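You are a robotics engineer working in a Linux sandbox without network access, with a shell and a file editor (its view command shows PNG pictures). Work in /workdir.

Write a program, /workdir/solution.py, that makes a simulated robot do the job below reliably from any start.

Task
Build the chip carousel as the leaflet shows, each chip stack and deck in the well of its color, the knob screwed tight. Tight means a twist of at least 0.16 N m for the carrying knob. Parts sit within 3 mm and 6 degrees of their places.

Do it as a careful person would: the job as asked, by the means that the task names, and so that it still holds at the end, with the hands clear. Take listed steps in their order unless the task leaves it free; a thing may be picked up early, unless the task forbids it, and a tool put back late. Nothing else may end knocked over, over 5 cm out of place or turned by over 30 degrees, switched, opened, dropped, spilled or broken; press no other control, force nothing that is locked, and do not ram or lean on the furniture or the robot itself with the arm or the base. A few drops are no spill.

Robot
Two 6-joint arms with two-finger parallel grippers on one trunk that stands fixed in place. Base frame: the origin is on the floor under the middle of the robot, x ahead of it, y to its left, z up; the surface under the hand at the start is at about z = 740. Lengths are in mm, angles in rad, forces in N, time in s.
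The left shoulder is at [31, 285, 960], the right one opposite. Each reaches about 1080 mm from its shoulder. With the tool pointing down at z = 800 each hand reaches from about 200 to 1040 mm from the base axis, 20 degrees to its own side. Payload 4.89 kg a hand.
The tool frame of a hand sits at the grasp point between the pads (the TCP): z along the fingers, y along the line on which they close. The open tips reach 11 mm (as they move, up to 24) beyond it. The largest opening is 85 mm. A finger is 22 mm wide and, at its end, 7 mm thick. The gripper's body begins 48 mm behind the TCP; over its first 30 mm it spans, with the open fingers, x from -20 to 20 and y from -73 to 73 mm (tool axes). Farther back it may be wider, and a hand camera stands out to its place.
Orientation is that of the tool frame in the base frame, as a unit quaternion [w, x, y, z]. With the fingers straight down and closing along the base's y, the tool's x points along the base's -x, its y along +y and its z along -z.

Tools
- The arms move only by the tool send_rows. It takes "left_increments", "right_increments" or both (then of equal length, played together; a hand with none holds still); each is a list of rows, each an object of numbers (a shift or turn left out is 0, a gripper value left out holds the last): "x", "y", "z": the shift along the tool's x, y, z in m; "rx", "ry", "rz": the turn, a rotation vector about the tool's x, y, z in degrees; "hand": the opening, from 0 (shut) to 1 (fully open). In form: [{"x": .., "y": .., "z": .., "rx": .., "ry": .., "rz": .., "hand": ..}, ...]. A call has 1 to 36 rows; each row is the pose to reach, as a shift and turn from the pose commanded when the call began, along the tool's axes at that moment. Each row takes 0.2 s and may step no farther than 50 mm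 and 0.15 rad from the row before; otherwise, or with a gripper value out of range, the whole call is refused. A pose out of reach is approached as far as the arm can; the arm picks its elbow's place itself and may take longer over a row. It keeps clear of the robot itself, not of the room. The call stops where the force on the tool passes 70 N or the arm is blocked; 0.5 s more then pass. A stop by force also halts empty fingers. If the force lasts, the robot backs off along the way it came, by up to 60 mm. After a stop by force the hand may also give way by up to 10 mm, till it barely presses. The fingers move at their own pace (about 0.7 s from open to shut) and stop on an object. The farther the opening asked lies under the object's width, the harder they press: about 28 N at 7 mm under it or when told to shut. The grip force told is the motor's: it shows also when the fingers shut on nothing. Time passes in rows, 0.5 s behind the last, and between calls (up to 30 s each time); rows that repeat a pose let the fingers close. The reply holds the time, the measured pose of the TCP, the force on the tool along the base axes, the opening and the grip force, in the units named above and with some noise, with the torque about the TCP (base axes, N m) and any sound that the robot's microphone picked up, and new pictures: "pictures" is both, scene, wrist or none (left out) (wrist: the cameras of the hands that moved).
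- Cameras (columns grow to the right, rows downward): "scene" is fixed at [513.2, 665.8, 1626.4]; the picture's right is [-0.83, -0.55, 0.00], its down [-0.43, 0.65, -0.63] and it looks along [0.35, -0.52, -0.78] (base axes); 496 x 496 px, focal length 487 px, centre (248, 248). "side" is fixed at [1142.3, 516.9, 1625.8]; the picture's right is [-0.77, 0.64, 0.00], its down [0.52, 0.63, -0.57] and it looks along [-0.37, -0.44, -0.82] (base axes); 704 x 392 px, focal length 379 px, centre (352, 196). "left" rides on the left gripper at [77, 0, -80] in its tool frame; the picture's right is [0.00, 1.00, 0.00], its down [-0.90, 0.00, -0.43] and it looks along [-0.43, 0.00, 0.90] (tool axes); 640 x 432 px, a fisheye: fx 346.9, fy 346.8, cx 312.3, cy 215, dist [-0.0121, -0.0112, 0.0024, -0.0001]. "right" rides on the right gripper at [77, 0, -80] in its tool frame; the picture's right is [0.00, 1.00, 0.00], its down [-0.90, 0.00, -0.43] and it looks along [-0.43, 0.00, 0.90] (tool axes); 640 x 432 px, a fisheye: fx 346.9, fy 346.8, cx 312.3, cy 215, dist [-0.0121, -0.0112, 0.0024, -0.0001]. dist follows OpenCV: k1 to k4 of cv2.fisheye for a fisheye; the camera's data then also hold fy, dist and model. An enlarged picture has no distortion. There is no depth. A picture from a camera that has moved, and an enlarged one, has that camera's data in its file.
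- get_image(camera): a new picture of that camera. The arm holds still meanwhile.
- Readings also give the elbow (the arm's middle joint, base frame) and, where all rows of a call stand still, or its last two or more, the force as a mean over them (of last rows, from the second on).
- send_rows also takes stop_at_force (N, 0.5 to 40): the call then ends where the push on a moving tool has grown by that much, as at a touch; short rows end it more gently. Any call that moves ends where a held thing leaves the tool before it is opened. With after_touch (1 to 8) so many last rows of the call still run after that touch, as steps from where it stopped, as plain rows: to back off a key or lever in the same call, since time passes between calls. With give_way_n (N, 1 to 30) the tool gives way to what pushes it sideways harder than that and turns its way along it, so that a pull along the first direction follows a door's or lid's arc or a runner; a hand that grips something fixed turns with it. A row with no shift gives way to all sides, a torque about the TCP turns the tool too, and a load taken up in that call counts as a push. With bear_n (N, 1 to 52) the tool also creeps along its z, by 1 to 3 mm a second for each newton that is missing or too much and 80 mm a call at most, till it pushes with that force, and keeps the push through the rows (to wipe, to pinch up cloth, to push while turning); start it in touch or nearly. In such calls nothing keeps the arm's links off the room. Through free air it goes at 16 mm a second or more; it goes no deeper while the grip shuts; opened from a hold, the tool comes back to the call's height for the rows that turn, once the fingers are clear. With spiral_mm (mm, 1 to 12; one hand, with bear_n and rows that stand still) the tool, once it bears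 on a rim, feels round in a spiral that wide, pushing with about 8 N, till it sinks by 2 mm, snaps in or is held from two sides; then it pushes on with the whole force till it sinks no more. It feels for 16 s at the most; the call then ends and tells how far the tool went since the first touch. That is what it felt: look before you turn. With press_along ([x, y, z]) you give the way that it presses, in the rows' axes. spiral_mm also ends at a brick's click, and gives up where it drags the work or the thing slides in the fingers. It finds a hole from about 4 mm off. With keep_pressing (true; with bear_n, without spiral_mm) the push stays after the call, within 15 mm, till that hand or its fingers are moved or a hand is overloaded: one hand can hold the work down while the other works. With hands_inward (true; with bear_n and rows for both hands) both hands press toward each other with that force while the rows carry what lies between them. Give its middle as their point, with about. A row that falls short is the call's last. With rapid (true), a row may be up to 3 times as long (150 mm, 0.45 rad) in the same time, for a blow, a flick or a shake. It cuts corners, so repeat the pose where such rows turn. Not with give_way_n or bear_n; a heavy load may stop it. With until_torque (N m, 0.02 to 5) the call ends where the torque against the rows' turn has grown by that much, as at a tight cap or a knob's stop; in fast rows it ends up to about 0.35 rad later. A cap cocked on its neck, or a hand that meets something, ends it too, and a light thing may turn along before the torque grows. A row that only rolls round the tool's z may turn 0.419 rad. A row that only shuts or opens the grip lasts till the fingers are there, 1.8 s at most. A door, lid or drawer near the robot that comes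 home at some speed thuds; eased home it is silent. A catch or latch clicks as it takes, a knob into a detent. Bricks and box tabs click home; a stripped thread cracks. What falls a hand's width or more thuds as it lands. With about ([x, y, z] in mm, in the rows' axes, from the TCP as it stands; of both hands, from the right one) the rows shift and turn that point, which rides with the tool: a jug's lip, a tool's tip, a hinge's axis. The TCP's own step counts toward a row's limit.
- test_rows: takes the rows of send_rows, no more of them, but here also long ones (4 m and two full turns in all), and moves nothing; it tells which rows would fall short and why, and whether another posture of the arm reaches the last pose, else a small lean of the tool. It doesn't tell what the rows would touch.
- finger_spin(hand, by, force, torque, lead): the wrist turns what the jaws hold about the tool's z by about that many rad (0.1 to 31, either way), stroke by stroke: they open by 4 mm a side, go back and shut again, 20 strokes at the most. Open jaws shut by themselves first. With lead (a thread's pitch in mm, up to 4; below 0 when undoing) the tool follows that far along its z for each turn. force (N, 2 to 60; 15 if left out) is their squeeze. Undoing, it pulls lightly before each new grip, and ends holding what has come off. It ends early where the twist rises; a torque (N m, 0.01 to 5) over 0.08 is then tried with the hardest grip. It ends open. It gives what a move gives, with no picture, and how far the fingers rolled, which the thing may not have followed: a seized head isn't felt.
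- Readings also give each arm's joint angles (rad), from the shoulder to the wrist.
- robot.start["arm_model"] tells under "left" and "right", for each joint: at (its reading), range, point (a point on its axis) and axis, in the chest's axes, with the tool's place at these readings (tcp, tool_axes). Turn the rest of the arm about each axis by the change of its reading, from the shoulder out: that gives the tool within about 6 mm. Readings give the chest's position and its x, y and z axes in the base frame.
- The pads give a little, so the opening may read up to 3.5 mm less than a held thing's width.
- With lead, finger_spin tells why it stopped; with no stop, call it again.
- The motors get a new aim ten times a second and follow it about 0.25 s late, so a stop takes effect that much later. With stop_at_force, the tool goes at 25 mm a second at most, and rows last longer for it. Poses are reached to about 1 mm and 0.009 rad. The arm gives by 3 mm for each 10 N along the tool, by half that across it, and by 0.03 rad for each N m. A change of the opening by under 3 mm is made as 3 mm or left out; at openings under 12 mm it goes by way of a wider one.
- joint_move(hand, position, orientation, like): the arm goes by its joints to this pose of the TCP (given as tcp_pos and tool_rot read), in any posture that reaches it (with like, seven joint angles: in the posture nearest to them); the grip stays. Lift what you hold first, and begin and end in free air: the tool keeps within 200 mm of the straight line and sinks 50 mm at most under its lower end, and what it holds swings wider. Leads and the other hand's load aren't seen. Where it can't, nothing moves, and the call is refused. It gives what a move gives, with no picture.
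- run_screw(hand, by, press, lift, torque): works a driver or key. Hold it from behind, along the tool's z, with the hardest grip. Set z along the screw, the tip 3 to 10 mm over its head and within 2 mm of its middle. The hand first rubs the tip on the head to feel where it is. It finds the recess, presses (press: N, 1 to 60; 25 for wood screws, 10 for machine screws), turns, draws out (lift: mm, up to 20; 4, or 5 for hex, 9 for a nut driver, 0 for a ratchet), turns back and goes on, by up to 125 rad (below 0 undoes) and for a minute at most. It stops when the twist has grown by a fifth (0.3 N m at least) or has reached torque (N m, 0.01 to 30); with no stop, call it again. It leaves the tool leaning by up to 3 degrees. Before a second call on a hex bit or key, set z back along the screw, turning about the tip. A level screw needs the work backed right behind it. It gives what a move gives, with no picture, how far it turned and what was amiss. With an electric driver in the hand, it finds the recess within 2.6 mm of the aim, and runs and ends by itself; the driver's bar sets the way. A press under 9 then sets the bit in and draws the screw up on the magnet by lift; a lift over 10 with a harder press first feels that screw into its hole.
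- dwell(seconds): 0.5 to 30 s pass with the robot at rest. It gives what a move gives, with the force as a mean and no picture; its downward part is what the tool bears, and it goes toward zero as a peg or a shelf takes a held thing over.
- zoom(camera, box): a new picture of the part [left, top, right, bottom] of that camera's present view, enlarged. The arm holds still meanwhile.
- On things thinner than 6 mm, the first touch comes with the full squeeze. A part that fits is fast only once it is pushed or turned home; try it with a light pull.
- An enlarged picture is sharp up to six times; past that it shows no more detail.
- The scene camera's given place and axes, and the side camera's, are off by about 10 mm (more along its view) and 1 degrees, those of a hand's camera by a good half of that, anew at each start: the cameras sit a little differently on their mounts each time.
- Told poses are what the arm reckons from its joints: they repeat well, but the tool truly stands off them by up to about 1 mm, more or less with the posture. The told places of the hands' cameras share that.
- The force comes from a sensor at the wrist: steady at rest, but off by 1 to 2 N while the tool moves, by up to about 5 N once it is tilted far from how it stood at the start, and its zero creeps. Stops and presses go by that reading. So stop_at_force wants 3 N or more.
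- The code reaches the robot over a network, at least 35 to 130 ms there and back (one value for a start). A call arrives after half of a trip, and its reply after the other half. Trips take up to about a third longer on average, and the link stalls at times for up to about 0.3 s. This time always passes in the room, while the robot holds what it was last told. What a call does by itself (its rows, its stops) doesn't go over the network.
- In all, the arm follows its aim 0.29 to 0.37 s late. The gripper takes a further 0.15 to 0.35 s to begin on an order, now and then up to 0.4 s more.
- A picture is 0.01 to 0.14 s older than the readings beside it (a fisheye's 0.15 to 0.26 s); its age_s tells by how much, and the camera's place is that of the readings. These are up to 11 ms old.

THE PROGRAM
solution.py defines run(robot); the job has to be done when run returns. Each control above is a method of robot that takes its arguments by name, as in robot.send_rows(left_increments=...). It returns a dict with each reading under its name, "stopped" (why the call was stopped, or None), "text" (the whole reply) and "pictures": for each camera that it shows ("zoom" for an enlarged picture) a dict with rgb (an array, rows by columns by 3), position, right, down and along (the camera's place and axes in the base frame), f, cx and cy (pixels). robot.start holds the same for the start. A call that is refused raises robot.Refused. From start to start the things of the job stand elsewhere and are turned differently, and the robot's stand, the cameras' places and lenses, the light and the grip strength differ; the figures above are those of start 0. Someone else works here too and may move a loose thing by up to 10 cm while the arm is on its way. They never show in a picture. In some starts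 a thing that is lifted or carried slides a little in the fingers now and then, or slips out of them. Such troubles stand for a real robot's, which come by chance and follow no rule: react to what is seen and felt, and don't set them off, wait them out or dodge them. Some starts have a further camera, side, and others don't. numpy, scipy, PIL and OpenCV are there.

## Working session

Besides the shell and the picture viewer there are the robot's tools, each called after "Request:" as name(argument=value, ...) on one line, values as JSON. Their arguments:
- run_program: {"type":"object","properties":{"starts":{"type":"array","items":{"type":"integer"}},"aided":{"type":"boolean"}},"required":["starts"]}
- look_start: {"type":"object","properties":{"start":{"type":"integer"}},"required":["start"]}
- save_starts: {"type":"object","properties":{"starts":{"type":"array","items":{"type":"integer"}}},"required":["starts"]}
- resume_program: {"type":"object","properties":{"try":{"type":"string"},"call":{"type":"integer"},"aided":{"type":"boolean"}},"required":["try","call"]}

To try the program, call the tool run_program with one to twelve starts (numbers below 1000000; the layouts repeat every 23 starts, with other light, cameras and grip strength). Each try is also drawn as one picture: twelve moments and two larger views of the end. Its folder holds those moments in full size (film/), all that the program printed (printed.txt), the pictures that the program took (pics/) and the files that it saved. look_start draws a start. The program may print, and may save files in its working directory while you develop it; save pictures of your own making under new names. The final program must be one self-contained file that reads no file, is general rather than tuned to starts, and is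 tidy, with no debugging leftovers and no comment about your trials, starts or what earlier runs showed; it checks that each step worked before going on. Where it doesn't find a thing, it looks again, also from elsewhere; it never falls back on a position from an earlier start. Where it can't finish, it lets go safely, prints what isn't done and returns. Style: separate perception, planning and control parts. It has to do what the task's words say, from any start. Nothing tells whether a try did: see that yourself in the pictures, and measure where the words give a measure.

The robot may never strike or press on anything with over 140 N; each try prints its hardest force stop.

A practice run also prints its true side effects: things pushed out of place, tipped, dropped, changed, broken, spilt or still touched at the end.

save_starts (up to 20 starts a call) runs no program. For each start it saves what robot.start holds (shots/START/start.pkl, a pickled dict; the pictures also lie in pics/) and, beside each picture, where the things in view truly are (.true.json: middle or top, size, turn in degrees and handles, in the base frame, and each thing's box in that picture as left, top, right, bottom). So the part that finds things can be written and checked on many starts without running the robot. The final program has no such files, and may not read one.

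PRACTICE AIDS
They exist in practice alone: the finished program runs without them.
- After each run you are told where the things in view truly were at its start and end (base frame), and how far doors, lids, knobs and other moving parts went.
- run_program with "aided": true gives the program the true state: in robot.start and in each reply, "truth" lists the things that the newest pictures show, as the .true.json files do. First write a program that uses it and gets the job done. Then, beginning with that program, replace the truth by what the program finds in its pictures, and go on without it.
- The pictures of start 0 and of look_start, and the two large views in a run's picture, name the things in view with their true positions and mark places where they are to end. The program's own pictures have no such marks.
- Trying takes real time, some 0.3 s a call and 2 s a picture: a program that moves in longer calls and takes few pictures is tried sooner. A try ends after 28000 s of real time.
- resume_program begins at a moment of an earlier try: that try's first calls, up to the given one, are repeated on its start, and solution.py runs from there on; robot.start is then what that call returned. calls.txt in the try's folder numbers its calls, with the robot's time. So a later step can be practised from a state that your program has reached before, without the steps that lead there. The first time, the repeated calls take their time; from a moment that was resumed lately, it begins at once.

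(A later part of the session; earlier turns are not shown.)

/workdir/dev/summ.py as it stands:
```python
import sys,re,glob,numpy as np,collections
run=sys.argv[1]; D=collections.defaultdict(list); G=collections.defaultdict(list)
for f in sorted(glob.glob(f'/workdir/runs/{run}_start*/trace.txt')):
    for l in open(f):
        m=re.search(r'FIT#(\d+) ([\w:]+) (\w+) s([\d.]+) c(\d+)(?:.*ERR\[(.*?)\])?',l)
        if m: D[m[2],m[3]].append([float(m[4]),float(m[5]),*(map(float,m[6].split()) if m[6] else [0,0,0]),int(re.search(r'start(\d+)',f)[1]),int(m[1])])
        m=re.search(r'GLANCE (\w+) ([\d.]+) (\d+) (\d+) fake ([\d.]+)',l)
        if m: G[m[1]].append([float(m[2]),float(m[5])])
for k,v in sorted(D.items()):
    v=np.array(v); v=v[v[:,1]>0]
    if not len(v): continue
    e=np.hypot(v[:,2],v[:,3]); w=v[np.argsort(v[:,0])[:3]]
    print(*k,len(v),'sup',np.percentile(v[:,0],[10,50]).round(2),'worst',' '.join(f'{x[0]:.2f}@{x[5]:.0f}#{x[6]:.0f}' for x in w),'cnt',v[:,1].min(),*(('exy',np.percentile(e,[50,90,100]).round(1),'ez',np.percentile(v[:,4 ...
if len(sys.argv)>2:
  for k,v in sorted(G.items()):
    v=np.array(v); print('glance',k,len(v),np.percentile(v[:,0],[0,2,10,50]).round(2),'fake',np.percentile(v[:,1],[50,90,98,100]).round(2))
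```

Request:
run_program(starts=[0,25,26,30], aided=true)

```text
start 0: the program ran to its end; ended at 3418 s after 1945 calls; force stops 0; side effects: none; picture: runs/011_start0/film.png
truly, at the start (base frame, mm): carousel foot middle [805.0, 100.0, 818.0], turned -90.0 degrees; ball race middle [591.0, 155.0, 745.0], turned 1.0 degrees; chip stack middle [602.0, -98.0, 760.0], turned 26.0 degrees; chip stack middle [633.0, 2.0, 760.0], turned 173.0 degrees; chip stack middle [726.0, -221.0, 760.0], turned -70.0 degrees; chip stack middle [668.0, 127.0, 760.0], turned -154.0 degrees; chip stack middle [749.0, -97.0, 760.0], turned 146.0 degrees; chip stack middle [930.0, -158.0, 760.0], turned -159.0 degrees; card deck middle [912.0, -56.0, 785.0], turned 61.0 degrees; card deck middle [932.0, -282.0, 785.0], turned -145.0 degrees; chip drum middle [709.0, 412.0, 790.0], turned 149.0 degrees; deck cover middle [936.0, 280.0, 748.0], turned -77.0 degrees; carrying knob middle [954.0, 123.0, 753.0], turned -128.0 degrees
truly, at the end (base frame, mm): carousel foot middle [805.0, 100.0, 818.0], turned -90.0 degrees; ball race middle [806.0, 100.0, 763.0], turned -14.0 degrees; chip stack middle [768.0, 163.0, 815.0], turned 134.0 degrees; chip stack middle [731.0, 100.0, 815.0], turned 165.0 degrees; chip stack middle [726.0, -221.0, 760.0], turned -70.0 degrees; chip stack middle [668.0, 127.0, 760.0], turned -154.0 degrees; chip stack middle [749.0, -97.0, 760.0], turned 146.0 degrees; chip stack middle [930.0, -158.0, 760.0], turned -159.0 degrees; card deck middle [830.0, 115.0, 820.0], turned 120.0 degrees; card deck middle [780.0, 86.0, 819.0], turned -60.0 degrees; chip drum middle [805.0, 100.0, 818.0], turned 120.0 degrees; deck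 cover middle [936.0, 280.0, 748.0], turned -77.0 degrees; carrying knob middle [954.0, 123.0, 753.0], turned -128.0 degrees
red stack: it doesn't sit in its place
red stack: the right arm has no clear way
red stack: the right arm has no clear way
red stack: the right arm has no clear way
red stack: the right arm has no clear way
red stack: the right arm has no clear way
red stack: the right arm has no clear way
red stack: the right arm has no clear way
red stack: the right arm has no clear way
blue stack: the right arm has no clear way
blue stack: the right arm has no clear way
blue stack: the right arm has no clear way
blue stack: the right arm has no clear way
blue stack: the right arm has no clear way
blue stack: the right arm has no clear way
blue stack: the right arm has no clear way
blue stack: the right arm has no clear way
blue stack: the right arm has no clear way
blue stack: the right arm has no clear way
green stack: the right arm has no clear way
green stack: the right arm has no clear way
green stack: the right arm has no clear way
green stack: the right arm has no clear way
green stack: the right arm has no clear way
green stack: the right arm has no clear way
green stack: the right arm has no clear way
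green stack: the right arm has no clear way
green stack: the right arm has no clear way
green stack: the right arm has no clear way
yellow stack: the right arm has no clear way
yellow stack: the right arm has no clear way
yellow stack: the right arm has no clear way
yellow stack: the right arm has no clear way
yellow stack: the right arm has no clear way
yellow stack: the right arm has no clear way
yellow stack: the right arm has no clear way
yellow stack: the right arm has no clear way
yellow stack: the right arm has no clear way
yellow stack: the right arm has no clear way
black stack: the right arm has no clear way
black stack: the right arm has no clear way
black stack: the right arm has no clear way
black stack: the right arm has no clear way
black stack: the right arm has no clear way
black stack: the right arm has no clear way
black stack: the right arm has no clear way
black stack: the right arm has no clear way
black stack: the right arm has no clear way
black stack: the right arm has no clear way
Stopped: found no way to set in the red stack
Not done: red stack, blue stack, green stack, yellow stack, black stack, cover, knob
calls 1945 cpu 181

start 25: the program ran to its end; ended at 2544 s after 1326 calls; force stops 0; side effects: none; picture: runs/011_start25/film.png
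truly, at the start (base frame, mm): carousel foot middle [505.0, -47.0, 818.0], turned -39.0 degrees; ball race middle [477.0, 166.0, 745.0], turned -151.0 degrees; chip stack middle [689.0, -71.0, 760.0], turned 29.0 degrees; chip stack middle [424.0, -256.0, 760.0], turned -50.0 degrees; chip stack middle [771.0, -9.0, 760.0], turned -173.0 degrees; chip stack middle [573.0, -354.0, 760.0], turned -48.0 degrees; chip stack middle [702.0, -217.0, 760.0], turned 22.0 degrees; chip stack middle [797.0, -110.0, 760.0], turned 70.0 degrees; card deck middle [519.0, -231.0, 785.0], turned -88.0 degrees; card deck middle [883.0, -265.0, 785.0], turned 120.0 degrees; chip drum middle [537.0, 450.0, 790.0], turned -32.0 degrees; deck cover middle [771.0, 176.0, 748.0], turned -82.0 degrees; carrying knob middle [555.0, 259.0, 753.0], turned -124.0 degrees; leaflet middle [957.0, 55.0, 873.0], turned -90.0 degrees
truly, at the end (base frame, mm): carousel foot middle [505.0, -47.0, 818.0], turned -39.0 degrees; ball race middle [505.0, -47.0, 763.0], turned -166.0 degrees; chip stack middle [521.0, -121.0, 816.0], turned 162.0 degrees; chip stack middle [577.0, -71.0, 815.0], turned -167.0 degrees; chip stack middle [561.0, 2.0, 815.0], turned -17.0 degrees; chip stack middle [490.0, 24.0, 815.0], turned -14.0 degrees; chip stack middle [702.0, -217.0, 760.0], turned 22.0 degrees; chip stack middle [797.0, -110.0, 760.0], turned 70.0 degrees; card deck middle [478.0, -54.0, 820.0], turned -78.0 degrees; card deck middle [534.0, -42.0, 819.0], turned 102.0 degrees; chip drum middle [506.0, -48.0, 818.0], turned -78.0 degrees; deck cover middle [771.0, 176.0, 748.0], turned -82.0 degrees; carrying knob middle [555.0, 259.0, 753.0], turned -124.0 degrees
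green stack: it doesn't sit in its place
green stack: the right arm has no clear way
green stack: the right arm has no clear way
green stack: the right arm has no clear way
green stack: the right arm has no clear way
green stack: the right arm has no clear way
green stack: the right arm has no clear way
green stack: the right arm has no clear way
green stack: the right arm has no clear way
yellow stack: the right arm has no clear way
yellow stack: the right arm has no clear way
yellow stack: the right arm has no clear way
yellow stack: the right arm has no clear way
yellow stack: the right arm has no clear way
yellow stack: the right arm has no clear way
yellow stack: the right arm has no clear way
yellow stack: the right arm has no clear way
yellow stack: the right arm has no clear way
yellow stack: the right arm has no clear way
black stack: the right arm has no clear way
black stack: the right arm has no clear way
black stack: the right arm has no clear way
black stack: the right arm has no clear way
black stack: the right arm has no clear way
black stack: the right arm has no clear way
black stack: the right arm has no clear way
black stack: the right arm has no clear way
black stack: the right arm has no clear way
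black stack: the right arm has no clear way
Stopped: found no way to set in the green stack
Not done: green stack, yellow stack, black stack, cover, knob
calls 1326 cpu 140

start 26: the program ran to its end; ended at 3909 s after 2238 calls; force stops 0; side effects: none; picture: runs/011_start26/film.png
truly, at the start (base frame, mm): carousel foot middle [738.0, 206.0, 818.0], turned -89.0 degrees; ball race middle [727.0, 364.0, 745.0], turned -94.0 degrees; chip stack middle [556.0, 3.0, 760.0], turned 44.0 degrees; chip stack middle [914.0, 10.0, 760.0], turned 82.0 degrees; chip stack middle [822.0, -174.0, 760.0], turned -150.0 degrees; chip stack middle [652.0, -172.0, 760.0], turned -50.0 degrees; chip stack middle [915.0, 181.0, 760.0], turned -53.0 degrees; chip stack middle [918.0, -82.0, 760.0], turned -101.0 degrees; card deck middle [782.0, 46.0, 785.0], turned -83.0 degrees; card deck middle [564.0, 249.0, 785.0], turned 170.0 degrees; chip drum middle [720.0, 567.0, 790.0], turned -77.0 degrees; deck cover middle [923.0, 364.0, 748.0], turned -170.0 degrees; carrying knob middle [895.0, 83.0, 753.0], turned 108.0 degrees
truly, at the end (base frame, mm): carousel foot middle [738.0, 206.0, 818.0], turned -89.0 degrees; ball race middle [738.0, 206.0, 763.0], turned -94.0 degrees; chip stack middle [701.0, 143.0, 815.0], turned 47.0 degrees; chip stack middle [914.0, 10.0, 760.0], turned 82.0 degrees; chip stack middle [822.0, -174.0, 760.0], turned -150.0 degrees; chip stack middle [652.0, -172.0, 760.0], turned -50.0 degrees; chip stack middle [915.0, 181.0, 760.0], turned -53.0 degrees; chip stack middle [918.0, -82.0, 760.0], turned -101.0 degrees; card deck middle [714.0, 220.0, 820.0], turned -121.0 degrees; card deck middle [763.0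, 192.0, 820.0], turned 59.0 degrees; chip drum middle [738.0, 206.0, 818.0], turned -120.0 degrees; deck cover middle [923.0, 364.0, 748.0], turned -170.0 degrees; carrying knob middle [895.0, 83.0, 753.0], turned 108.0 degrees
t arm has no clear way
white stack: the right arm has no clear way
white stack: the right arm has no clear way
white stack: the right arm has no clear way
red stack: the right arm has no clear way
red stack: the right arm has no clear way
red stack: the right arm has no clear way
red stack: the right arm has no clear way
red stack: the right arm has no clear way
red stack: the right arm has no clear way
red stack: the right arm has no clear way
red stack: the right arm has no clear way
red stack: the right arm has no clear way
red stack: the right arm has no clear way
blue stack: the right arm has no clear way
blue stack: the right arm has no clear way
blue stack: the right arm has no clear way
blue stack: the right arm has no clear way
blue stack: the right arm has no clear way
blue stack: the right arm has no clear way
blue stack: the right arm has no clear way
blue stack: the right arm has no clear way
blue stack: the right arm has no clear way
blue stack: the right arm has no clear way
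green stack: the right arm has no clear way
green stack: the right arm has no clear way
green stack: the right arm has no clear way
green stack: the right arm has no clear way
green stack: the right arm has no clear way
green stack: the right arm has no clear way
green stack: the right arm has no clear way
green stack: the right arm has no clear way
green stack: the right arm has no clear way
green stack: the right arm has no clear way
yellow stack: the right arm has no clear way
yellow stack: the right arm has no clear way
yellow stack: the right arm has no clear way
yellow stack: the right arm has no clear way
yellow stack: the right arm has no clear way
yellow stack: the right arm has no clear way
yellow stack: the right arm has no clear way
yellow stack: the right arm has no clear way
yellow stack: the right arm has no clear way
yellow stack: the right arm has no clear way
black stack: the right arm has no clear way
black stack: the right arm has no clear way
black stack: the right arm has no clear way
black stack: the right arm has no clear way
black stack: the right arm has no clear way
black stack: the right arm has no clear way
black stack: the right arm has no clear way
black stack: the right arm has no clear way
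black stack: the right arm has no clear way
black stack: the right arm has no clear way
Stopped: found no way to set in the white stack
Not done: white stack, red stack, blue stack, green stack, yellow stack, black stack, cover, knob
calls 2238 cpu 206

start 30: the program ran to its end; ended at 846 s after 452 calls; force stops 0; side effects: none; picture: runs/011_start30/film.png
truly, at the start (base frame, mm): carousel foot middle [805.0, 50.0, 818.0], turned -90.0 degrees; ball race middle [973.0, 22.0, 745.0], turned -167.0 degrees; chip stack middle [688.0, -342.0, 760.0], turned -32.0 degrees; chip stack middle [790.0, -167.0, 760.0], turned -6.0 degrees; chip stack middle [961.0, -73.0, 760.0], turned -159.0 degrees; chip stack middle [648.0, 144.0, 760.0], turned -124.0 degrees; chip stack middle [815.0, -286.0, 760.0], turned 95.0 degrees; chip stack middle [644.0, -253.0, 760.0], turned 54.0 degrees; card deck middle [678.0, 2.0, 785.0], turned 70.0 degrees; card deck middle [916.0, -294.0, 785.0], turned -123.0 degrees; chip drum middle [746.0, 355.0, 790.0], turned 55.0 degrees; deck cover middle [975.0, 163.0, 748.0], turned -82.0 degrees; carrying knob middle [908.0, -172.0, 753.0], turned 164.0 degrees
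truly, at the end (base frame, mm): carousel foot middle [805.0, 50.0, 818.0], turned -90.0 degrees; ball race middle [805.0, 50.0, 763.0], turned -136.0 degrees; chip stack middle [688.0, -342.0, 760.0], turned -32.0 degrees; chip stack middle [790.0, -167.0, 760.0], turned -6.0 degrees; chip stack middle [961.0, -73.0, 760.0], turned -159.0 degrees; chip stack middle [648.0, 144.0, 760.0], turned -124.0 degrees; chip stack middle [815.0, -286.0, 760.0], turned 95.0 degrees; chip stack middle [644.0, -253.0, 760.0], turned 54.0 degrees; card deck middle [678.0, 2.0, 785.0], turned 70.0 degrees; card deck middle [916.0, -294.0, 785.0], turned -123.0 degrees; chip drum middle [806.0, 50.0, 818.0], turned 36.0 degrees; deck cover middle [975.0, 163.0, 748.0], turned -82.0 degrees; carrying knob middle [908.0, -172.0, 753.0], turned 164.0 degrees
drum: it doesn't sit in its place
drum: the right arm has no clear way
drum: the right arm has no clear way
drum: the right arm has no clear way
drum: the right arm has no clear way
drum: the right arm has no clear way
drum: the right arm has no clear way
drum: the right arm has no clear way
drum: the right arm has no clear way
drum: the right arm has no clear way
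Stopped: found no way to set in the drum
Not done: drum, blue deck, red deck, white stack, red stack, blue stack, green stack, yellow stack, black stack, cover, knob
calls 452 cpu 89
```

```bash
cd /workdir; grep -h "seat:" runs/011_start*/trace.txt | cut -c1-150; python3 dev/summ.py 011 g; grep -A14 "doesn't sit" runs/011_start30/trace.txt | sed -n '1,26p' | cut -c1-160
```

```text
  FIT#9 seat:is_seated RACE s0.99 c32 at[805.8 100.5 763.1] d[0.4 0.1 0.5] r[0.3 0.2 0. ] ERR[-0.2  0.5  0.1] tilt0/0.3
  FIT#19 seat:is_seated DRUM s0.85 c902 at[803.8  99.9 817.8] d[ 0.9  0.7 -0.5] r[-0.1  0.1  0.2] ERR[-0.2 -0.1 -0.2] tilt0/0.1
  FIT#27 seat:is_seated DECK s0.96 c151 at[780.5  84.4 819.5] d[-0.   0.1  0.9] r[ 0.3 -0.2  0.1] ERR[ 0.5 -0.6  0.5] tilt0/0.3
  FIT#38 seat:is_seated DECK s0.95 c151 at[828.8 114.1 820.9] d[-0.1 -0.6  1.5] r[-0.   0.  -0.2] ERR[-1.2 -0.9  1.9] tilt0/0.0
  FIT#49 seat:is_seated STACK s0.76 c184 at[767.6 164.6 819.1] d[0.2 0.5 3.8] r[-0.  -1.1  0. ] ERR[-1.4  1.6  4.1] tilt0/1.1
  FIT#61 seat:is_seated STACK s0.92 c182 at[729.4 100.8 819.3] d[-1.2  0.8  4.2] r[-0.1 -0.9  0. ] ERR[-1.6  0.8  4.3] tilt1/0.9
  FIT#8 seat:is_seated RACE s0.95 c41 at[504.4 -47.1 763.4] d[-1.1  1.   0.6] r[-0.8 -2.1 -0. ] ERR[-1.6 -0.1  0.4] tilt0/2.2
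  FIT#21 seat:is_seated DRUM s0.89 c902 at[505.3 -48.1 817.9] d[ 0.4 -1.7 -0.3] r[ 0.1 -0.1 -0. ] ERR[ 0.3 -0.1 -0.1] tilt0/0.2
  FIT#29 seat:is_seated DECK s0.97 c151 at[534.3 -41.2 818.6] d[ 0.8 -0.4  0.9] r[-0.1 -0.2  0.1] ERR[ 0.3 -0.2 -0.4] tilt0/0.2
  FIT#37 seat:is_seated DECK s0.97 c151 at[477.5 -55.1 820.2] d[-0.2  0.7  1.1] r[ 0.1  0.  -0.2] ERR[-0.5 -0.1  1.2] tilt0/0.1
  FIT#48 seat:is_seated STACK s0.74 c164 at[ 524.2 -119.5  818.4] d[-0.3  0.3  3.2] r[-0.5  0.2 -0. ] ERR[-0.8  0.5  3.4] tilt0/0.5
  FIT#59 seat:is_seated STACK s0.91 c163 at[579.  -67.  817.9] d[1.6 0.2 2.8] r[ 0.1 -2.6 -0. ] ERR[1.  0.  2.9] tilt0/2.6
  FIT#70 seat:is_seated STACK s0.89 c178 at[558.3   3.9 818.7] d[ 0.  -0.1  3.4] r[0.1 0.  0. ] ERR[-0.7 -1.1  3.7] tilt0/0.1
  FIT#82 seat:is_seated STACK s0.94 c185 at[489.9  25.2 819.3] d[2.6 1.4 4.2] r[-0.1 -0.2  0. ] ERR[-0.1  1.2  4.3] tilt0/0.2
  FIT#8 seat:is_seated RACE s0.92 c60 at[737.1 206.1 762.8] d[-0.6 -0.3  0.2] r[ 0.3 -2.3 -0. ] ERR[-0.9  0.1 -0.2] tilt0/2.3
  FIT#17 seat:is_seated DRUM s0.83 c906 at[737.2 206.4 818.1] d[-0.9  0.2  0.3] r[-0.  -0.  -0.3] ERR[0.2 0.4 0.1] tilt0/0.0
  FIT#25 seat:is_seated DECK s0.94 c151 at[762.5 192.6 821. ] d[0.5 0.5 1.5] r[-0.1 -0.1 -0.4] ERR[-0.5  0.6  2. ] tilt0/0.1
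  FIT#37 seat:is_seated DECK s0.95 c151 at[713.1 220.8 820.9] d[ 0.  -0.3  1.4] r[-0.1 -0.  -0.3] ERR[-0.9  0.8  1.9] tilt0/0.1
  FIT#48 seat:is_seated STACK s0.71 c185 at[699.4 141.9 820.1] d[-0.6 -0.3  4.7] r[ 0.4 -0.7  0. ] ERR[-1.6 -1.1  5.1] tilt0/0.8
  FIT#8 seat:is_seated RACE s1.00 c30 at[806.5  51.3 763.4] d[-0.4  0.4  0.4] r[ 0.2  0.2 -0. ] ERR[1.5 1.3 0.4] tilt0/0.3
  FIT#18 seat:is_seated DRUM s0.30 c901 at[806.2  51.4 818.1] d[1.9 0.3 0.1] r[ 0.  -0.  -2.4] ERR[0.2 1.4 0.1] tilt0/0.0
held:measure_hold DECK 13 sup [0.86 0.94] worst 0.82@26#24 0.85@0#37 0.88@25#28 cnt 170.0 exy [1.  1.5 1.6] ez [-2.6 -0.3  1.3]
held:measure_hold DRUM 12 sup [0.77 0.82] worst 0.76@0#15 0.77@0#17 0.77@26#14 cnt 637.0 exy [0.9 1.6 2. ] ez [-1.1 -0.6  0.3]
held:measure_hold RACE 9 sup [0.72 0.79] worst 0.70@26#5 0.72@26#7 0.77@0#5 cnt 102.0 exy [0.8 1.5 1.5] ez [-0.7 -0.3  0.4]
held:measure_hold STACK 22 sup [0.73 0.84] worst 0.62@26#41 0.72@26#45 0.73@0#48 cnt 77.0 exy [1.5 1.9 2. ] ez [-1.6  1.   2.1]
rest:inspect DECK 7 sup [0.75 0.84] worst 0.66@26#18 0.81@0#28 0.82@0#20 cnt 146.0 exy [0.8 1.5 1.6] ez [0.2 0.5 1.1]
rest:inspect DRUM 27 sup [0.3  0.33] worst 0.22@25#9 0.28@30#46 0.29@30#39 cnt 722.0 exy [12.3 43.9 75.4] ez [-28.2 -28.    0. ]
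rest:inspect RACE 4 sup [0.83 0.88] worst 0.82@30#1 0.86@26#1 0.89@0#1 cnt 112.0 exy [0.4 1.2 1.5] ez [-0.4  0.   0.3]
rest:inspect STACK 19 sup [0.77 0.84] worst 0.59@26#38 0.77@0#39 0.77@25#49 cnt 212.0 exy [0.9 1.3 1.6] ez [-1.4 -0.4  0.4]
rest:measure ASM 38 sup [0.67 0.82] worst 0.63@26#46 0.65@0#57 0.66@0#59 cnt 130.0 exy [1.1 1.7 2.2] ez [-1.9 -0.2  0.3]
rest:measure DECK 16 sup [0.88 0.92] worst 0.87@0#22 0.88@0#21 0.88@26#19 cnt 189.0 exy [0.9 1.2 1.3] ez [-1.7  0.1  0.8]
rest:measure DRUM 8 sup [0.78 0.83] worst 0.77@26#11 0.78@26#10 0.80@0#12 cnt 689.0 exy [0.6 1.7 2. ] ez [-0.5 -0.3 -0.2]
rest:measure RACE 8 sup [0.68 0.76] worst 0.65@26#2 0.69@26#3 0.70@30#2 cnt 112.0 exy [0.6 1.5 1.6] ez [-0.6 -0.4  0. ]
rest:measure STACK 28 sup [0.7  0.82] worst 0.57@26#40 0.59@26#42 0.67@26#43 cnt 77.0 exy [1.1 1.9 2.4] ez [-1.6  0.6  2. ]
seat:is_seated DECK 6 sup [0.94 0.96] worst 0.94@26#25 0.95@0#38 0.95@26#37 cnt 151.0 exy [0.8 1.4 1.5] ez [-0.4  1.5  2. ]
seat:is_seated DRUM 4 sup [0.46 0.84] worst 0.30@30#18 0.83@26#17 0.85@0#19 cnt 901.0 exy [0.4 1.1 1.4] ez [-0.2  0.   0.1]
seat:is_seated RACE 4 sup [0.93 0.97] worst 0.92@26#8 0.95@25#8 0.99@0#9 cnt 30.0 exy [1.3 1.9 2. ] ez [-0.2  0.2  0.4]
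seat:is_seated STACK 7 sup [0.73 0.89] worst 0.71@26#48 0.74@25#48 0.76@0#49 cnt 163.0 exy [1.3 2.  2.1] ez [2.9 4.1 5.1]
glance black_stack 3 [0.77 0.77 0.77 0.78] fake [0.27 0.28 0.28 0.28]
glance blue_stack 9 [0.5  0.52 0.58 0.71] fake [0.19 0.28 0.34 0.36]
glance cover 9 [0.45 0.46 0.48 0.68] fake [0.09 0.2  0.22 0.23]
glance green_stack 8 [0.59 0.61 0.68 0.74] fake [0.22 0.46 0.47 0.47]
glance knob 11 [0.67 0.68 0.72 0.79] fake [0.17 0.4  0.62 0.67]
glance red_stack 4 [0.61 0.61 0.61 0.66] fake [0.18 0.26 0.28 0.28]
glance yellow_stack 7 [0.49 0.5  0.54 0.64] fake [0.31 0.36 0.37 0.37]
!! set_in it doesn't sit in its place
BACK_OFF
  102 t225.0 l send_r n9  at[ 806.6   51.5 1063.9] w37.2 F[-0.6  0.1 -0.1] T[-5. -8. -3.] 
FIND drum
  103 t227.4 l send_r n8  at[755.3  32.3 907.7] w37.2 F[-0.5 -0.6  0. ] T[ 6. -7.  5.] 
  IDENTIFY drum 1 None
  FIT#19 find DRUM s0.00 c0 at[ 0.1  0.  50. ] d[0. 0. 0.] r[0. 0. 0.] ERR[-805.9  -50.  -768. ] tilt0/0.0
  105 t230.8 l send_r n11  at[ 693.9  142.9 1027.5] w37.2 F[-0.2 -0.5 -0.2] T[ 4. -3. -1.] 
  IDENTIFY drum 2 None
  FIT#20 find DRUM s0.00 c0 at[ 0.1  0.  50. ] d[0. 0. 0.] r[0. 0. 0.] ERR[-805.9  -50.  -768. ] tilt0/0.0
  107 t234.8 l send_r n12  at[829.  191.1 932.8] w37.2 F[-0.5  0.9 -0.8] T[-14.  -3.   0.] 
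  IDENTIFY drum 3 None
  FIT#21 find DRUM s0.00 c0 at[ 0.1  0.  50. ] d[0. 0. 0.] r[0. 0. 0.] ERR[-805.9  -50.  -768. ] tilt0/0.0
  109 t241.0 l send_r n22  at[ 559.6   80.7 1071.2] w37.2 F[ 0.1  0.1 -0.9] T[-5.  2. -3.] 
  111 t243.8 l send_r n10  at[ 790.1   80.5 1069.7] w37.2 F[-0.7 -0.3  0.2] T[  2. -11.   1.] 
```

```bash
cd /workdir; ls; wc -l src/*.py dev/*; cat dev/build.sh
```

```text
__pycache__
dev
pics
runs
shots
solution.py
src
start0
tmp
   154 src/a_geometry.py
   307 src/b_shapes.py
   208 src/c1_fit.py
   233 src/c2_find.py
    64 src/d1_kinematics.py
   352 src/d2_plan.py
   124 src/e_control.py
   356 src/f_job.py
    59 dev/base.py
     2 dev/build.sh
    66 dev/collect.py
    43 dev/data.py
    68 dev/meas.py
    11 dev/mont.py
    26 dev/replay.py
    16 dev/summ.py
    88 dev/trace.py
  2177 total
#!/bin/bash
cd /workdir; cat src/*.py > solution.py; [ "$1" = final ] || cat dev/trace.py >> solution.py; python3 -m py_compile solution.py && wc -l solution.py
```

```bash
cd /workdir; cat src/f_job.py
```

```text
# ======================================================================================================
# The job
# ======================================================================================================

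class Job:
    """Looks, plans and acts, part after part, and checks each step before it takes the next."""

    ATTEMPTS, TIGHT, PITCH = 10, 0.25, 1.25

    def __init__(self, robot):
        readings = dict(robot.start)
        self.hands = {side: Hand(robot, side, readings) for side in SIDES}
        self.scene, self.planner, self.active = Scene(), None, self.hands["right"]

    # ---------------------------------------------------------------------------------------- travelling

    def reach(self, hand, opening=None):
        """The room for a hand and its load, with the other arm where it stands."""
        other = self.hands["left" if hand.side == "right" else "right"]
        solids = self.scene.solids(hand.part) + arm_solids(other.arm, other.tool)
        if opening:
            return Reach(hand.arm, solids, opening)
        if hand.part:
            return Reach(hand.arm, solids, hand.opening, carry(hand.hold, hand.part.shape.skin[::3]))
        return Reach(hand.arm, solids, hand.opening)

    def go(self, hand, goal):
        if gap_between(hand.tool, goal)[0] > 1:
            path = self.reach(hand).route(hand.tool, goal)
            if path is None:
                raise Trouble(f"the {hand.side} arm has no clear way")
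            hand.move(path)

    def use(self, hand):
        """Park the other arm."""
        for other in self.hands.values():
            if other is not hand and gap_between(other.tool, PARKED[other.side])[0] > 15:
                self.go(other, PARKED[other.side])
        self.active = hand

    def go_look(self, points, about, avoid=()):
        """Bring a camera to where it shows the points, which belong to the part about; returns its hand."""
        target, options = points.mean(axis=0), []
        for hand in [self.active] if self.active.part else self.hands.values():
            riding = finger_solids(hand.opening)
            if hand.part:
                riding += [solid.moved(hand.hold) for solid in hand.part.shape.solids]
                tools = sidelong_poses(hand.tool, target)
                costs = np.linalg.norm(tools[:, :3, 3] - target, axis=1) / 250
            else:
                tools, distance, lean = camera_poses(target, [250, 320, 400, 500], [0.15, 0.4, 0.65, 0.9],
                                                     np.arange(-np.pi, np.pi, 0.35))
                costs = distance / 250 + (lean - 0.4) ** 2 + 0.8 * (hand is not self.active)
            reach = self.reach(hand) if hand is self.active else Reach(hand.arm, self.scene.solids(), hand.opening)
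            found = viewpoint(reach, hand.tool, tools, costs, points, self.scene.solids(about, hand.part), riding, avoid)
            options += [(*found, hand)] if found else []
        if not options:
            raise Trouble("there is no place from which to see it")
        tool, _, hand = min(options, key=lambda option: option[1])
        self.use(hand)
        self.go(hand, tool)
        return hand

    # ---------------------------------------------------------------------------------------- looking

    def survey(self, hand, turns):
        self.use(hand)
        views = []
        for tool in survey_poses(hand.side, turns):
            self.go(hand, tool)
            views.append(hand.picture())
        return views

    def calibrate(self, hand, views):
        """Find out how a hand's camera sits, by circling a part that its survey shows; returns whether it did."""
        for part in self.scene.parts:
            part.frame = None
        identify_all([ToneMap(view) for view in views], self.scene, self.scene.parts)
        handy = hand.arm.base + [560, -150 * SIDES[hand.side], -200]
        targets = [part for part in self.scene.loose if part.frame is not None and part.shape in (DRUM, STACK)]
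        for part in sorted(targets, key=lambda p: np.linalg.norm(p.middle - handy) - 150 * (p.shape is DRUM))[:3]:
            close_ups, blockers = [], self.scene.solids(part)
            for tool in orbit(self.reach(hand), part.middle):
                self.go(hand, tool)
                close_ups.append(hand.close_up(part.middle + 1.25 * (part.outline - part.middle)))
            if close_ups:
                frame = fit_mount(close_ups, part.shape, part.frame, blockers)
                supports = [fit_pose([view], part.shape, on_table(part.shape, frame, 0.3, 0.003, 0.2), blockers)[1]
                            for view in close_ups]
                if np.sort(supports)[1] > 0.5:
                    return True
                hand.mount.frame = CAMERA_MOUNT
        return False

    def take_stock(self):
        """Calibrate the cameras and find every part."""
        views = []
        for hand in (self.hands["right"], self.hands["left"]):
            for turns in range(3):
                own = self.survey(hand, turns)
                if self.calibrate(hand, own):
                    break
            views += own
        for part in self.scene.parts:
            part.frame = None
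        identify_all([ToneMap(view) for view in views], self.scene, self.scene.parts)
        self.find_missing()
        centres = np.float32([part.middle[:2] for part in [self.scene.carousel, *self.scene.loose]])
        self.planner = Planner([hand.arm for hand in self.hands.values()], cv2.convexHull(centres)[:, 0])

    def find_missing(self):
        for part in [self.scene.carousel, *self.scene.loose]:
            if part.frame is None:
                self.find(part)

    def find(self, part):
        """Look for a part: round where it was last, from several sides, then everywhere."""
        last_at, maps, tried = part.last_at, [], []
        for turns in range(0 if last_at is not None else 3, 6):
            if turns < 3:
                hand = self.go_look(last_at * [1, 1, 0] + ring(12) * 90 + (TABLE_Z + 20) * UP, part, tried)
                tried.append(hand.tool)
                maps, area = maps + [ToneMap(hand.picture(), self.scene.leaflet.solids)], last_at[:2] + [[-170], [170]]
            else:
                hands = sorted(self.hands.values(), key=lambda hand: hand is not self.active)
                views = [view for hand in hands for view in self.survey(hand, turns + 1)]
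                maps, area = [ToneMap(view, self.scene.leaflet.solids) for view in views], WORK_AREA
            part.frame = identify(maps, part, self.scene.solids(part), area)
            if part.frame is not None and self.inspect(part):
                return
        raise Trouble(f"the {part.name} isn't to be seen")

    def inspect(self, part):
        """Measure a part from close by; returns whether it's there. A stack's top is the top of its label."""
        tried = []
        for _ in range(3):
            hand = self.go_look(part.outline, part, tried)
            tried.append(hand.tool)
            view = hand.close_up(part.middle + 1.2 * (part.outline - part.middle))
            frame, support, count = fit_resting(view, part.shape, part.frame, 5.0, self.scene.solids(part), True)
            if count < 30:
                continue
            if support < 0.5:
                break
            lead = label_lead(view, frame) if part.shape is STACK else 1.0
            part.frame, part.is_inspected = frame @ pose(OVERTURNED if lead < 0 else np.eye(3)), True
            if abs(lead) > 0.1:
                break
        if not part.is_inspected:
            part.lose()
        return part.is_inspected

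    def measure(self, hand, part, shift):
        """Refine a resting part's pose from where the hand is; returns whether enough of it shows."""
        view = hand.close_up(part.outline)
        frame, support, count = fit_resting(view, part.shape, part.frame, shift, self.scene.solids(part))
        if count >= 30 and support < 0.45:
            part.lose()
            raise Trouble(f"the {part.name} isn't where it was")
        if count >= 30:
            part.frame = frame
        return count >= 30

    def measure_hold(self, hand):
        """Refine how the held part lies between the fingers."""
        view = hand.close_up(hand.part.outline)
        frame, support, count = fit_held(view, hand.part.shape, hand.hold)
        if count > 20 and support > 0.45:
            hand.hold = inverse(view.tool) @ frame
            hand.part.frame = hand.tool @ hand.hold

    def glance(self, hand, but):
        """Make sure that the other loose parts in view are where they were."""
        view = hand.picture()
        gone = [part for part in self.scene.loose
                if part is not but and part.frame is not None and is_gone(view, part, self.scene.solids(part))]
        for part in gone:
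            part.lose()
        if gone:
            raise Trouble(f"the {gone[0].name} isn't where it was")

    # ---------------------------------------------------------------------------------------- handling

    def pick(self, hand, part, transfer):
        """Come down over a part, correcting by what the camera shows, grip it and lift it."""
        part.frame, grasp = transfer.start, inverse(transfer.start) @ transfer.pick
        self.use(hand)
        hand.open_to(open_for(transfer.grip.width))
        self.go(hand, shifted(transfer.pick, transfer.pick_rise * UP))
        self.glance(hand, part)
        self.measure(hand, part, 3.0)
        if gap_between(part.frame, transfer.start)[0] > 8 or gap_between(part.frame, transfer.start)[1] > 0.15:
            raise Trouble("it lies otherwise than planned for")
        hand.glide(shifted(part.frame @ grasp, transfer.pick_rise * UP))
        if hand.feel_to(shifted(part.frame @ grasp, 2 * UP), 4.0):
            part.is_inspected = False
            raise Trouble("the fingers met something on their way down")
        self.measure(hand, part, 1.5)
        if gap_between(part.frame @ grasp, hand.tool)[0] > 7:
            raise Trouble("it lies otherwise than planned for")
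        hand.feel_to(part.frame @ grasp, 2.0)
        hand.grip(part, transfer.grip.width)
        self.taken_from = part.frame
        hand.glide(shifted(hand.tool, transfer.pick_rise * UP), 12.0)

    def aim(self, hand, ends, entry, costs=0.0):
        """Which of the end poses the hand can bring its part to, as it holds it now."""
        choice = placement(self.reach(hand, open_for(hand.width)), hand.part.shape, hand.hold, ends, entry, hand.tool, costs)
        if choice is None:
            raise Trouble("the hand has no room to set it down as it holds it")
        return choice

    def let_go(self, hand, part, clear=0.0):
        """Open the fingers and go straight up, past the part's top and at least as far as would lift it to a height."""
        rise = max(part.shape.top(part.frame) + 55 - hand.tool[2, 3], clear - part.shape.bottom(part.frame), 50)
        hand.open_to(open_for(hand.width))
        hand.glide(shifted(hand.tool, rise * UP), 12.0)

    def set_down(self, hand, end):
        """Stand or lay the held part on the table."""
        part = hand.part
        self.go(hand, hand.over(end, TABLE_Z + 35))
        self.glance(hand, part)
        for _ in range(3):
            self.measure_hold(hand)
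            self.aim(hand, end[None], TABLE_Z + 20)
            hand.glide(hand.over(end, TABLE_Z + 25))
            if not hand.feel_to(hand.over(end, TABLE_Z + 8), 4.0):
                hand.feel_to(hand.over(end, TABLE_Z - 4), 0.8)
            if part.shape.bottom(part.frame) < TABLE_Z + 2.5:
                part.frame = end
                return self.let_go(hand, part)
            hand.glide(hand.over(end, TABLE_Z + 35), 8.0)
        raise Trouble("something lies in the way on the table")

    def line_up(self, hand, end):
        """Bring the held part to just above the rim of its guide, by sight; returns the pose that it is to take."""
        carousel, seat, hover = self.scene.carousel, seat_of(hand.part), TABLE_Z + SPINDLE_TOP + 25
        self.go(hand, hand.over(end, hover))
        if not self.measure(hand, carousel, 3.0):
            self.measure(self.go_look(carousel.outline, carousel), carousel, 3.0)
            self.go(hand, hand.over(end, hover))
        self.measure_hold(hand)
        choice = self.aim(hand, seat.ends(carousel.frame), TABLE_Z + SPINDLE_TOP)
        self.go(hand, hand.over(seat.ends(carousel.frame)[choice], hover))
        if hand.feel_to(hand.over(seat.ends(carousel.frame)[choice], TABLE_Z + seat.entry + 12), 5.0):
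            raise Trouble("it met something above its seat")
        self.measure(hand, carousel, 1.5)
        self.measure_hold(hand)
        end = seat.ends(carousel.frame)[choice]
        self.aim(hand, end[None], TABLE_Z + seat.entry)
        hand.glide(hand.over(end, TABLE_Z + seat.entry + 8))
        return end

    def lower_home(self, hand, end, entry):
        """Lower the held part past the rim of its guide, feeling round where it catches."""
        part, floor = hand.part, hand.part.shape.bottom(end)
        for _ in range(3):
            for height, step in ((entry - 8, 1.0), (floor + 6, 4.0), (floor - 4, 0.8)):
                if height < part.shape.bottom(part.frame) and hand.feel_to(hand.over(end, height), step):
                    break
            if part.shape.bottom(part.frame) > floor + 2:
                self.measure_hold(hand)
            if part.shape.bottom(part.frame) < floor + 2:
                return
            hand.feel_for_hole()
            end = shifted(end, (part.frame - end)[:3, 3] * [1, 1, 0])
        raise Trouble(f"it stuck {part.shape.bottom(part.frame) - floor:.0f} mm above its seat")

    def screw(self, hand, end, entry):
        """Set the knob on the thread and turn it till it is tight."""
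        hand.feel_to(hand.over(end, entry - 8), 0.8)
        for _ in range(6):
            if hand.spin(self.PITCH, self.TIGHT):
                return
        raise Trouble("it doesn't get tight")

    def is_seated(self, hand, part):
        """Look whether a part sits in its place on the carousel, and if so make it a member."""
        carousel, seat = self.scene.carousel, seat_of(part)
        view = hand.close_up(carry(carousel.frame @ seat.frame, part.shape.skin))
        expected = pose(part.frame[:3, :3], (carousel.frame @ seat.frame)[:3, 3]) if part.shape is DRUM else carousel.frame @ seat.frame
        frame, support, count = fit_seated(view, part.shape, expected, carousel.solids)
        if support < 0.4 or gap_between(frame, expected)[0] > 4:
            return False
        part.frame = frame
        self.scene.join(part, seat.frame)
        return True

    def set_in(self, hand, end):
        """Set the held part in its place on the carousel, let go, and look that it sits there."""
        part, entry = hand.part, TABLE_Z + seat_of(hand.part).entry
        end = self.line_up(hand, end)
        (self.screw if part.shape is KNOB else self.lower_home)(hand, end, entry)
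        part.frame = end
        self.let_go(hand, part, TABLE_Z + SPINDLE_TOP + 25)
        if not self.is_seated(hand, part):
            part.lose()
            raise Trouble("it doesn't sit in its place")

    def back_off(self):
        """After a trouble, go straight up; a part that is still held goes back onto the table as it was taken."""
        hand, carousel = self.active, self.scene.carousel
        rise = 50.0
        if hand.part and carousel.frame is not None and np.linalg.norm((hand.part.middle - carousel.middle)[:2]) < 110:
            rise = max(TABLE_Z + SPINDLE_TOP + 25 - hand.part.shape.bottom(hand.part.frame), 0)
        hand.follow(straight(hand.tool, shifted(hand.tool, rise * UP), 8.0))
        if hand.part:
            rest = shifted(self.taken_from, -self.taken_from[:3, 3] * [1, 1, 0] - TABLE_Z * UP)
            ends, costs = self.planner.table_ends(hand.part.shape, rest[None], self.scene.solids(hand.part), self.taken_from[:3, 3])
            self.set_down(hand, ends[self.aim(hand, ends, TABLE_Z + 20, costs)])

    def install(self, part):
        """Take a part to its seat, by way of the table where the grip has to change; returns whether it's there."""
        is_troubled = False
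        for _ in range(self.ATTEMPTS):
            try:
                if is_troubled:
                    self.back_off()
                is_troubled = False
                if part.frame is not None and not part.is_inspected:
                    self.inspect(part)
                self.find_missing()
                transfer = self.planner.next_transfer(part, part.frame, self.scene.carousel.frame, self.scene.solids(part))
                if transfer is None:
                    return False
                hand = self.hands[transfer.side]
                self.pick(hand, part, transfer)
                if transfer.is_final:
                    self.set_in(hand, transfer.end)
                    return True
                self.set_down(hand, transfer.end)
            except Trouble as trouble:
                print(f"{part.name}: {trouble}")
                is_troubled = True
        return False

    def build(self):
        self.take_stock()
        while self.scene.loose:
            step = [part for part in self.scene.loose if part.shape is self.scene.loose[0].shape]
            if not any(self.install(part) for part in step):
                raise Trouble(f"found no way to set in the {step[0].name}")


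def run(robot):
    job = Job(robot)
    try:
        job.build()
    except (Trouble, robot.Refused) as trouble:
        print(f"Stopped: {trouble}")
    job.use(None)
    left = [part.name for part in job.scene.loose]
    print("Not done: " + ", ".join(left) if left else "The carousel is built and its knob is tight.")
```

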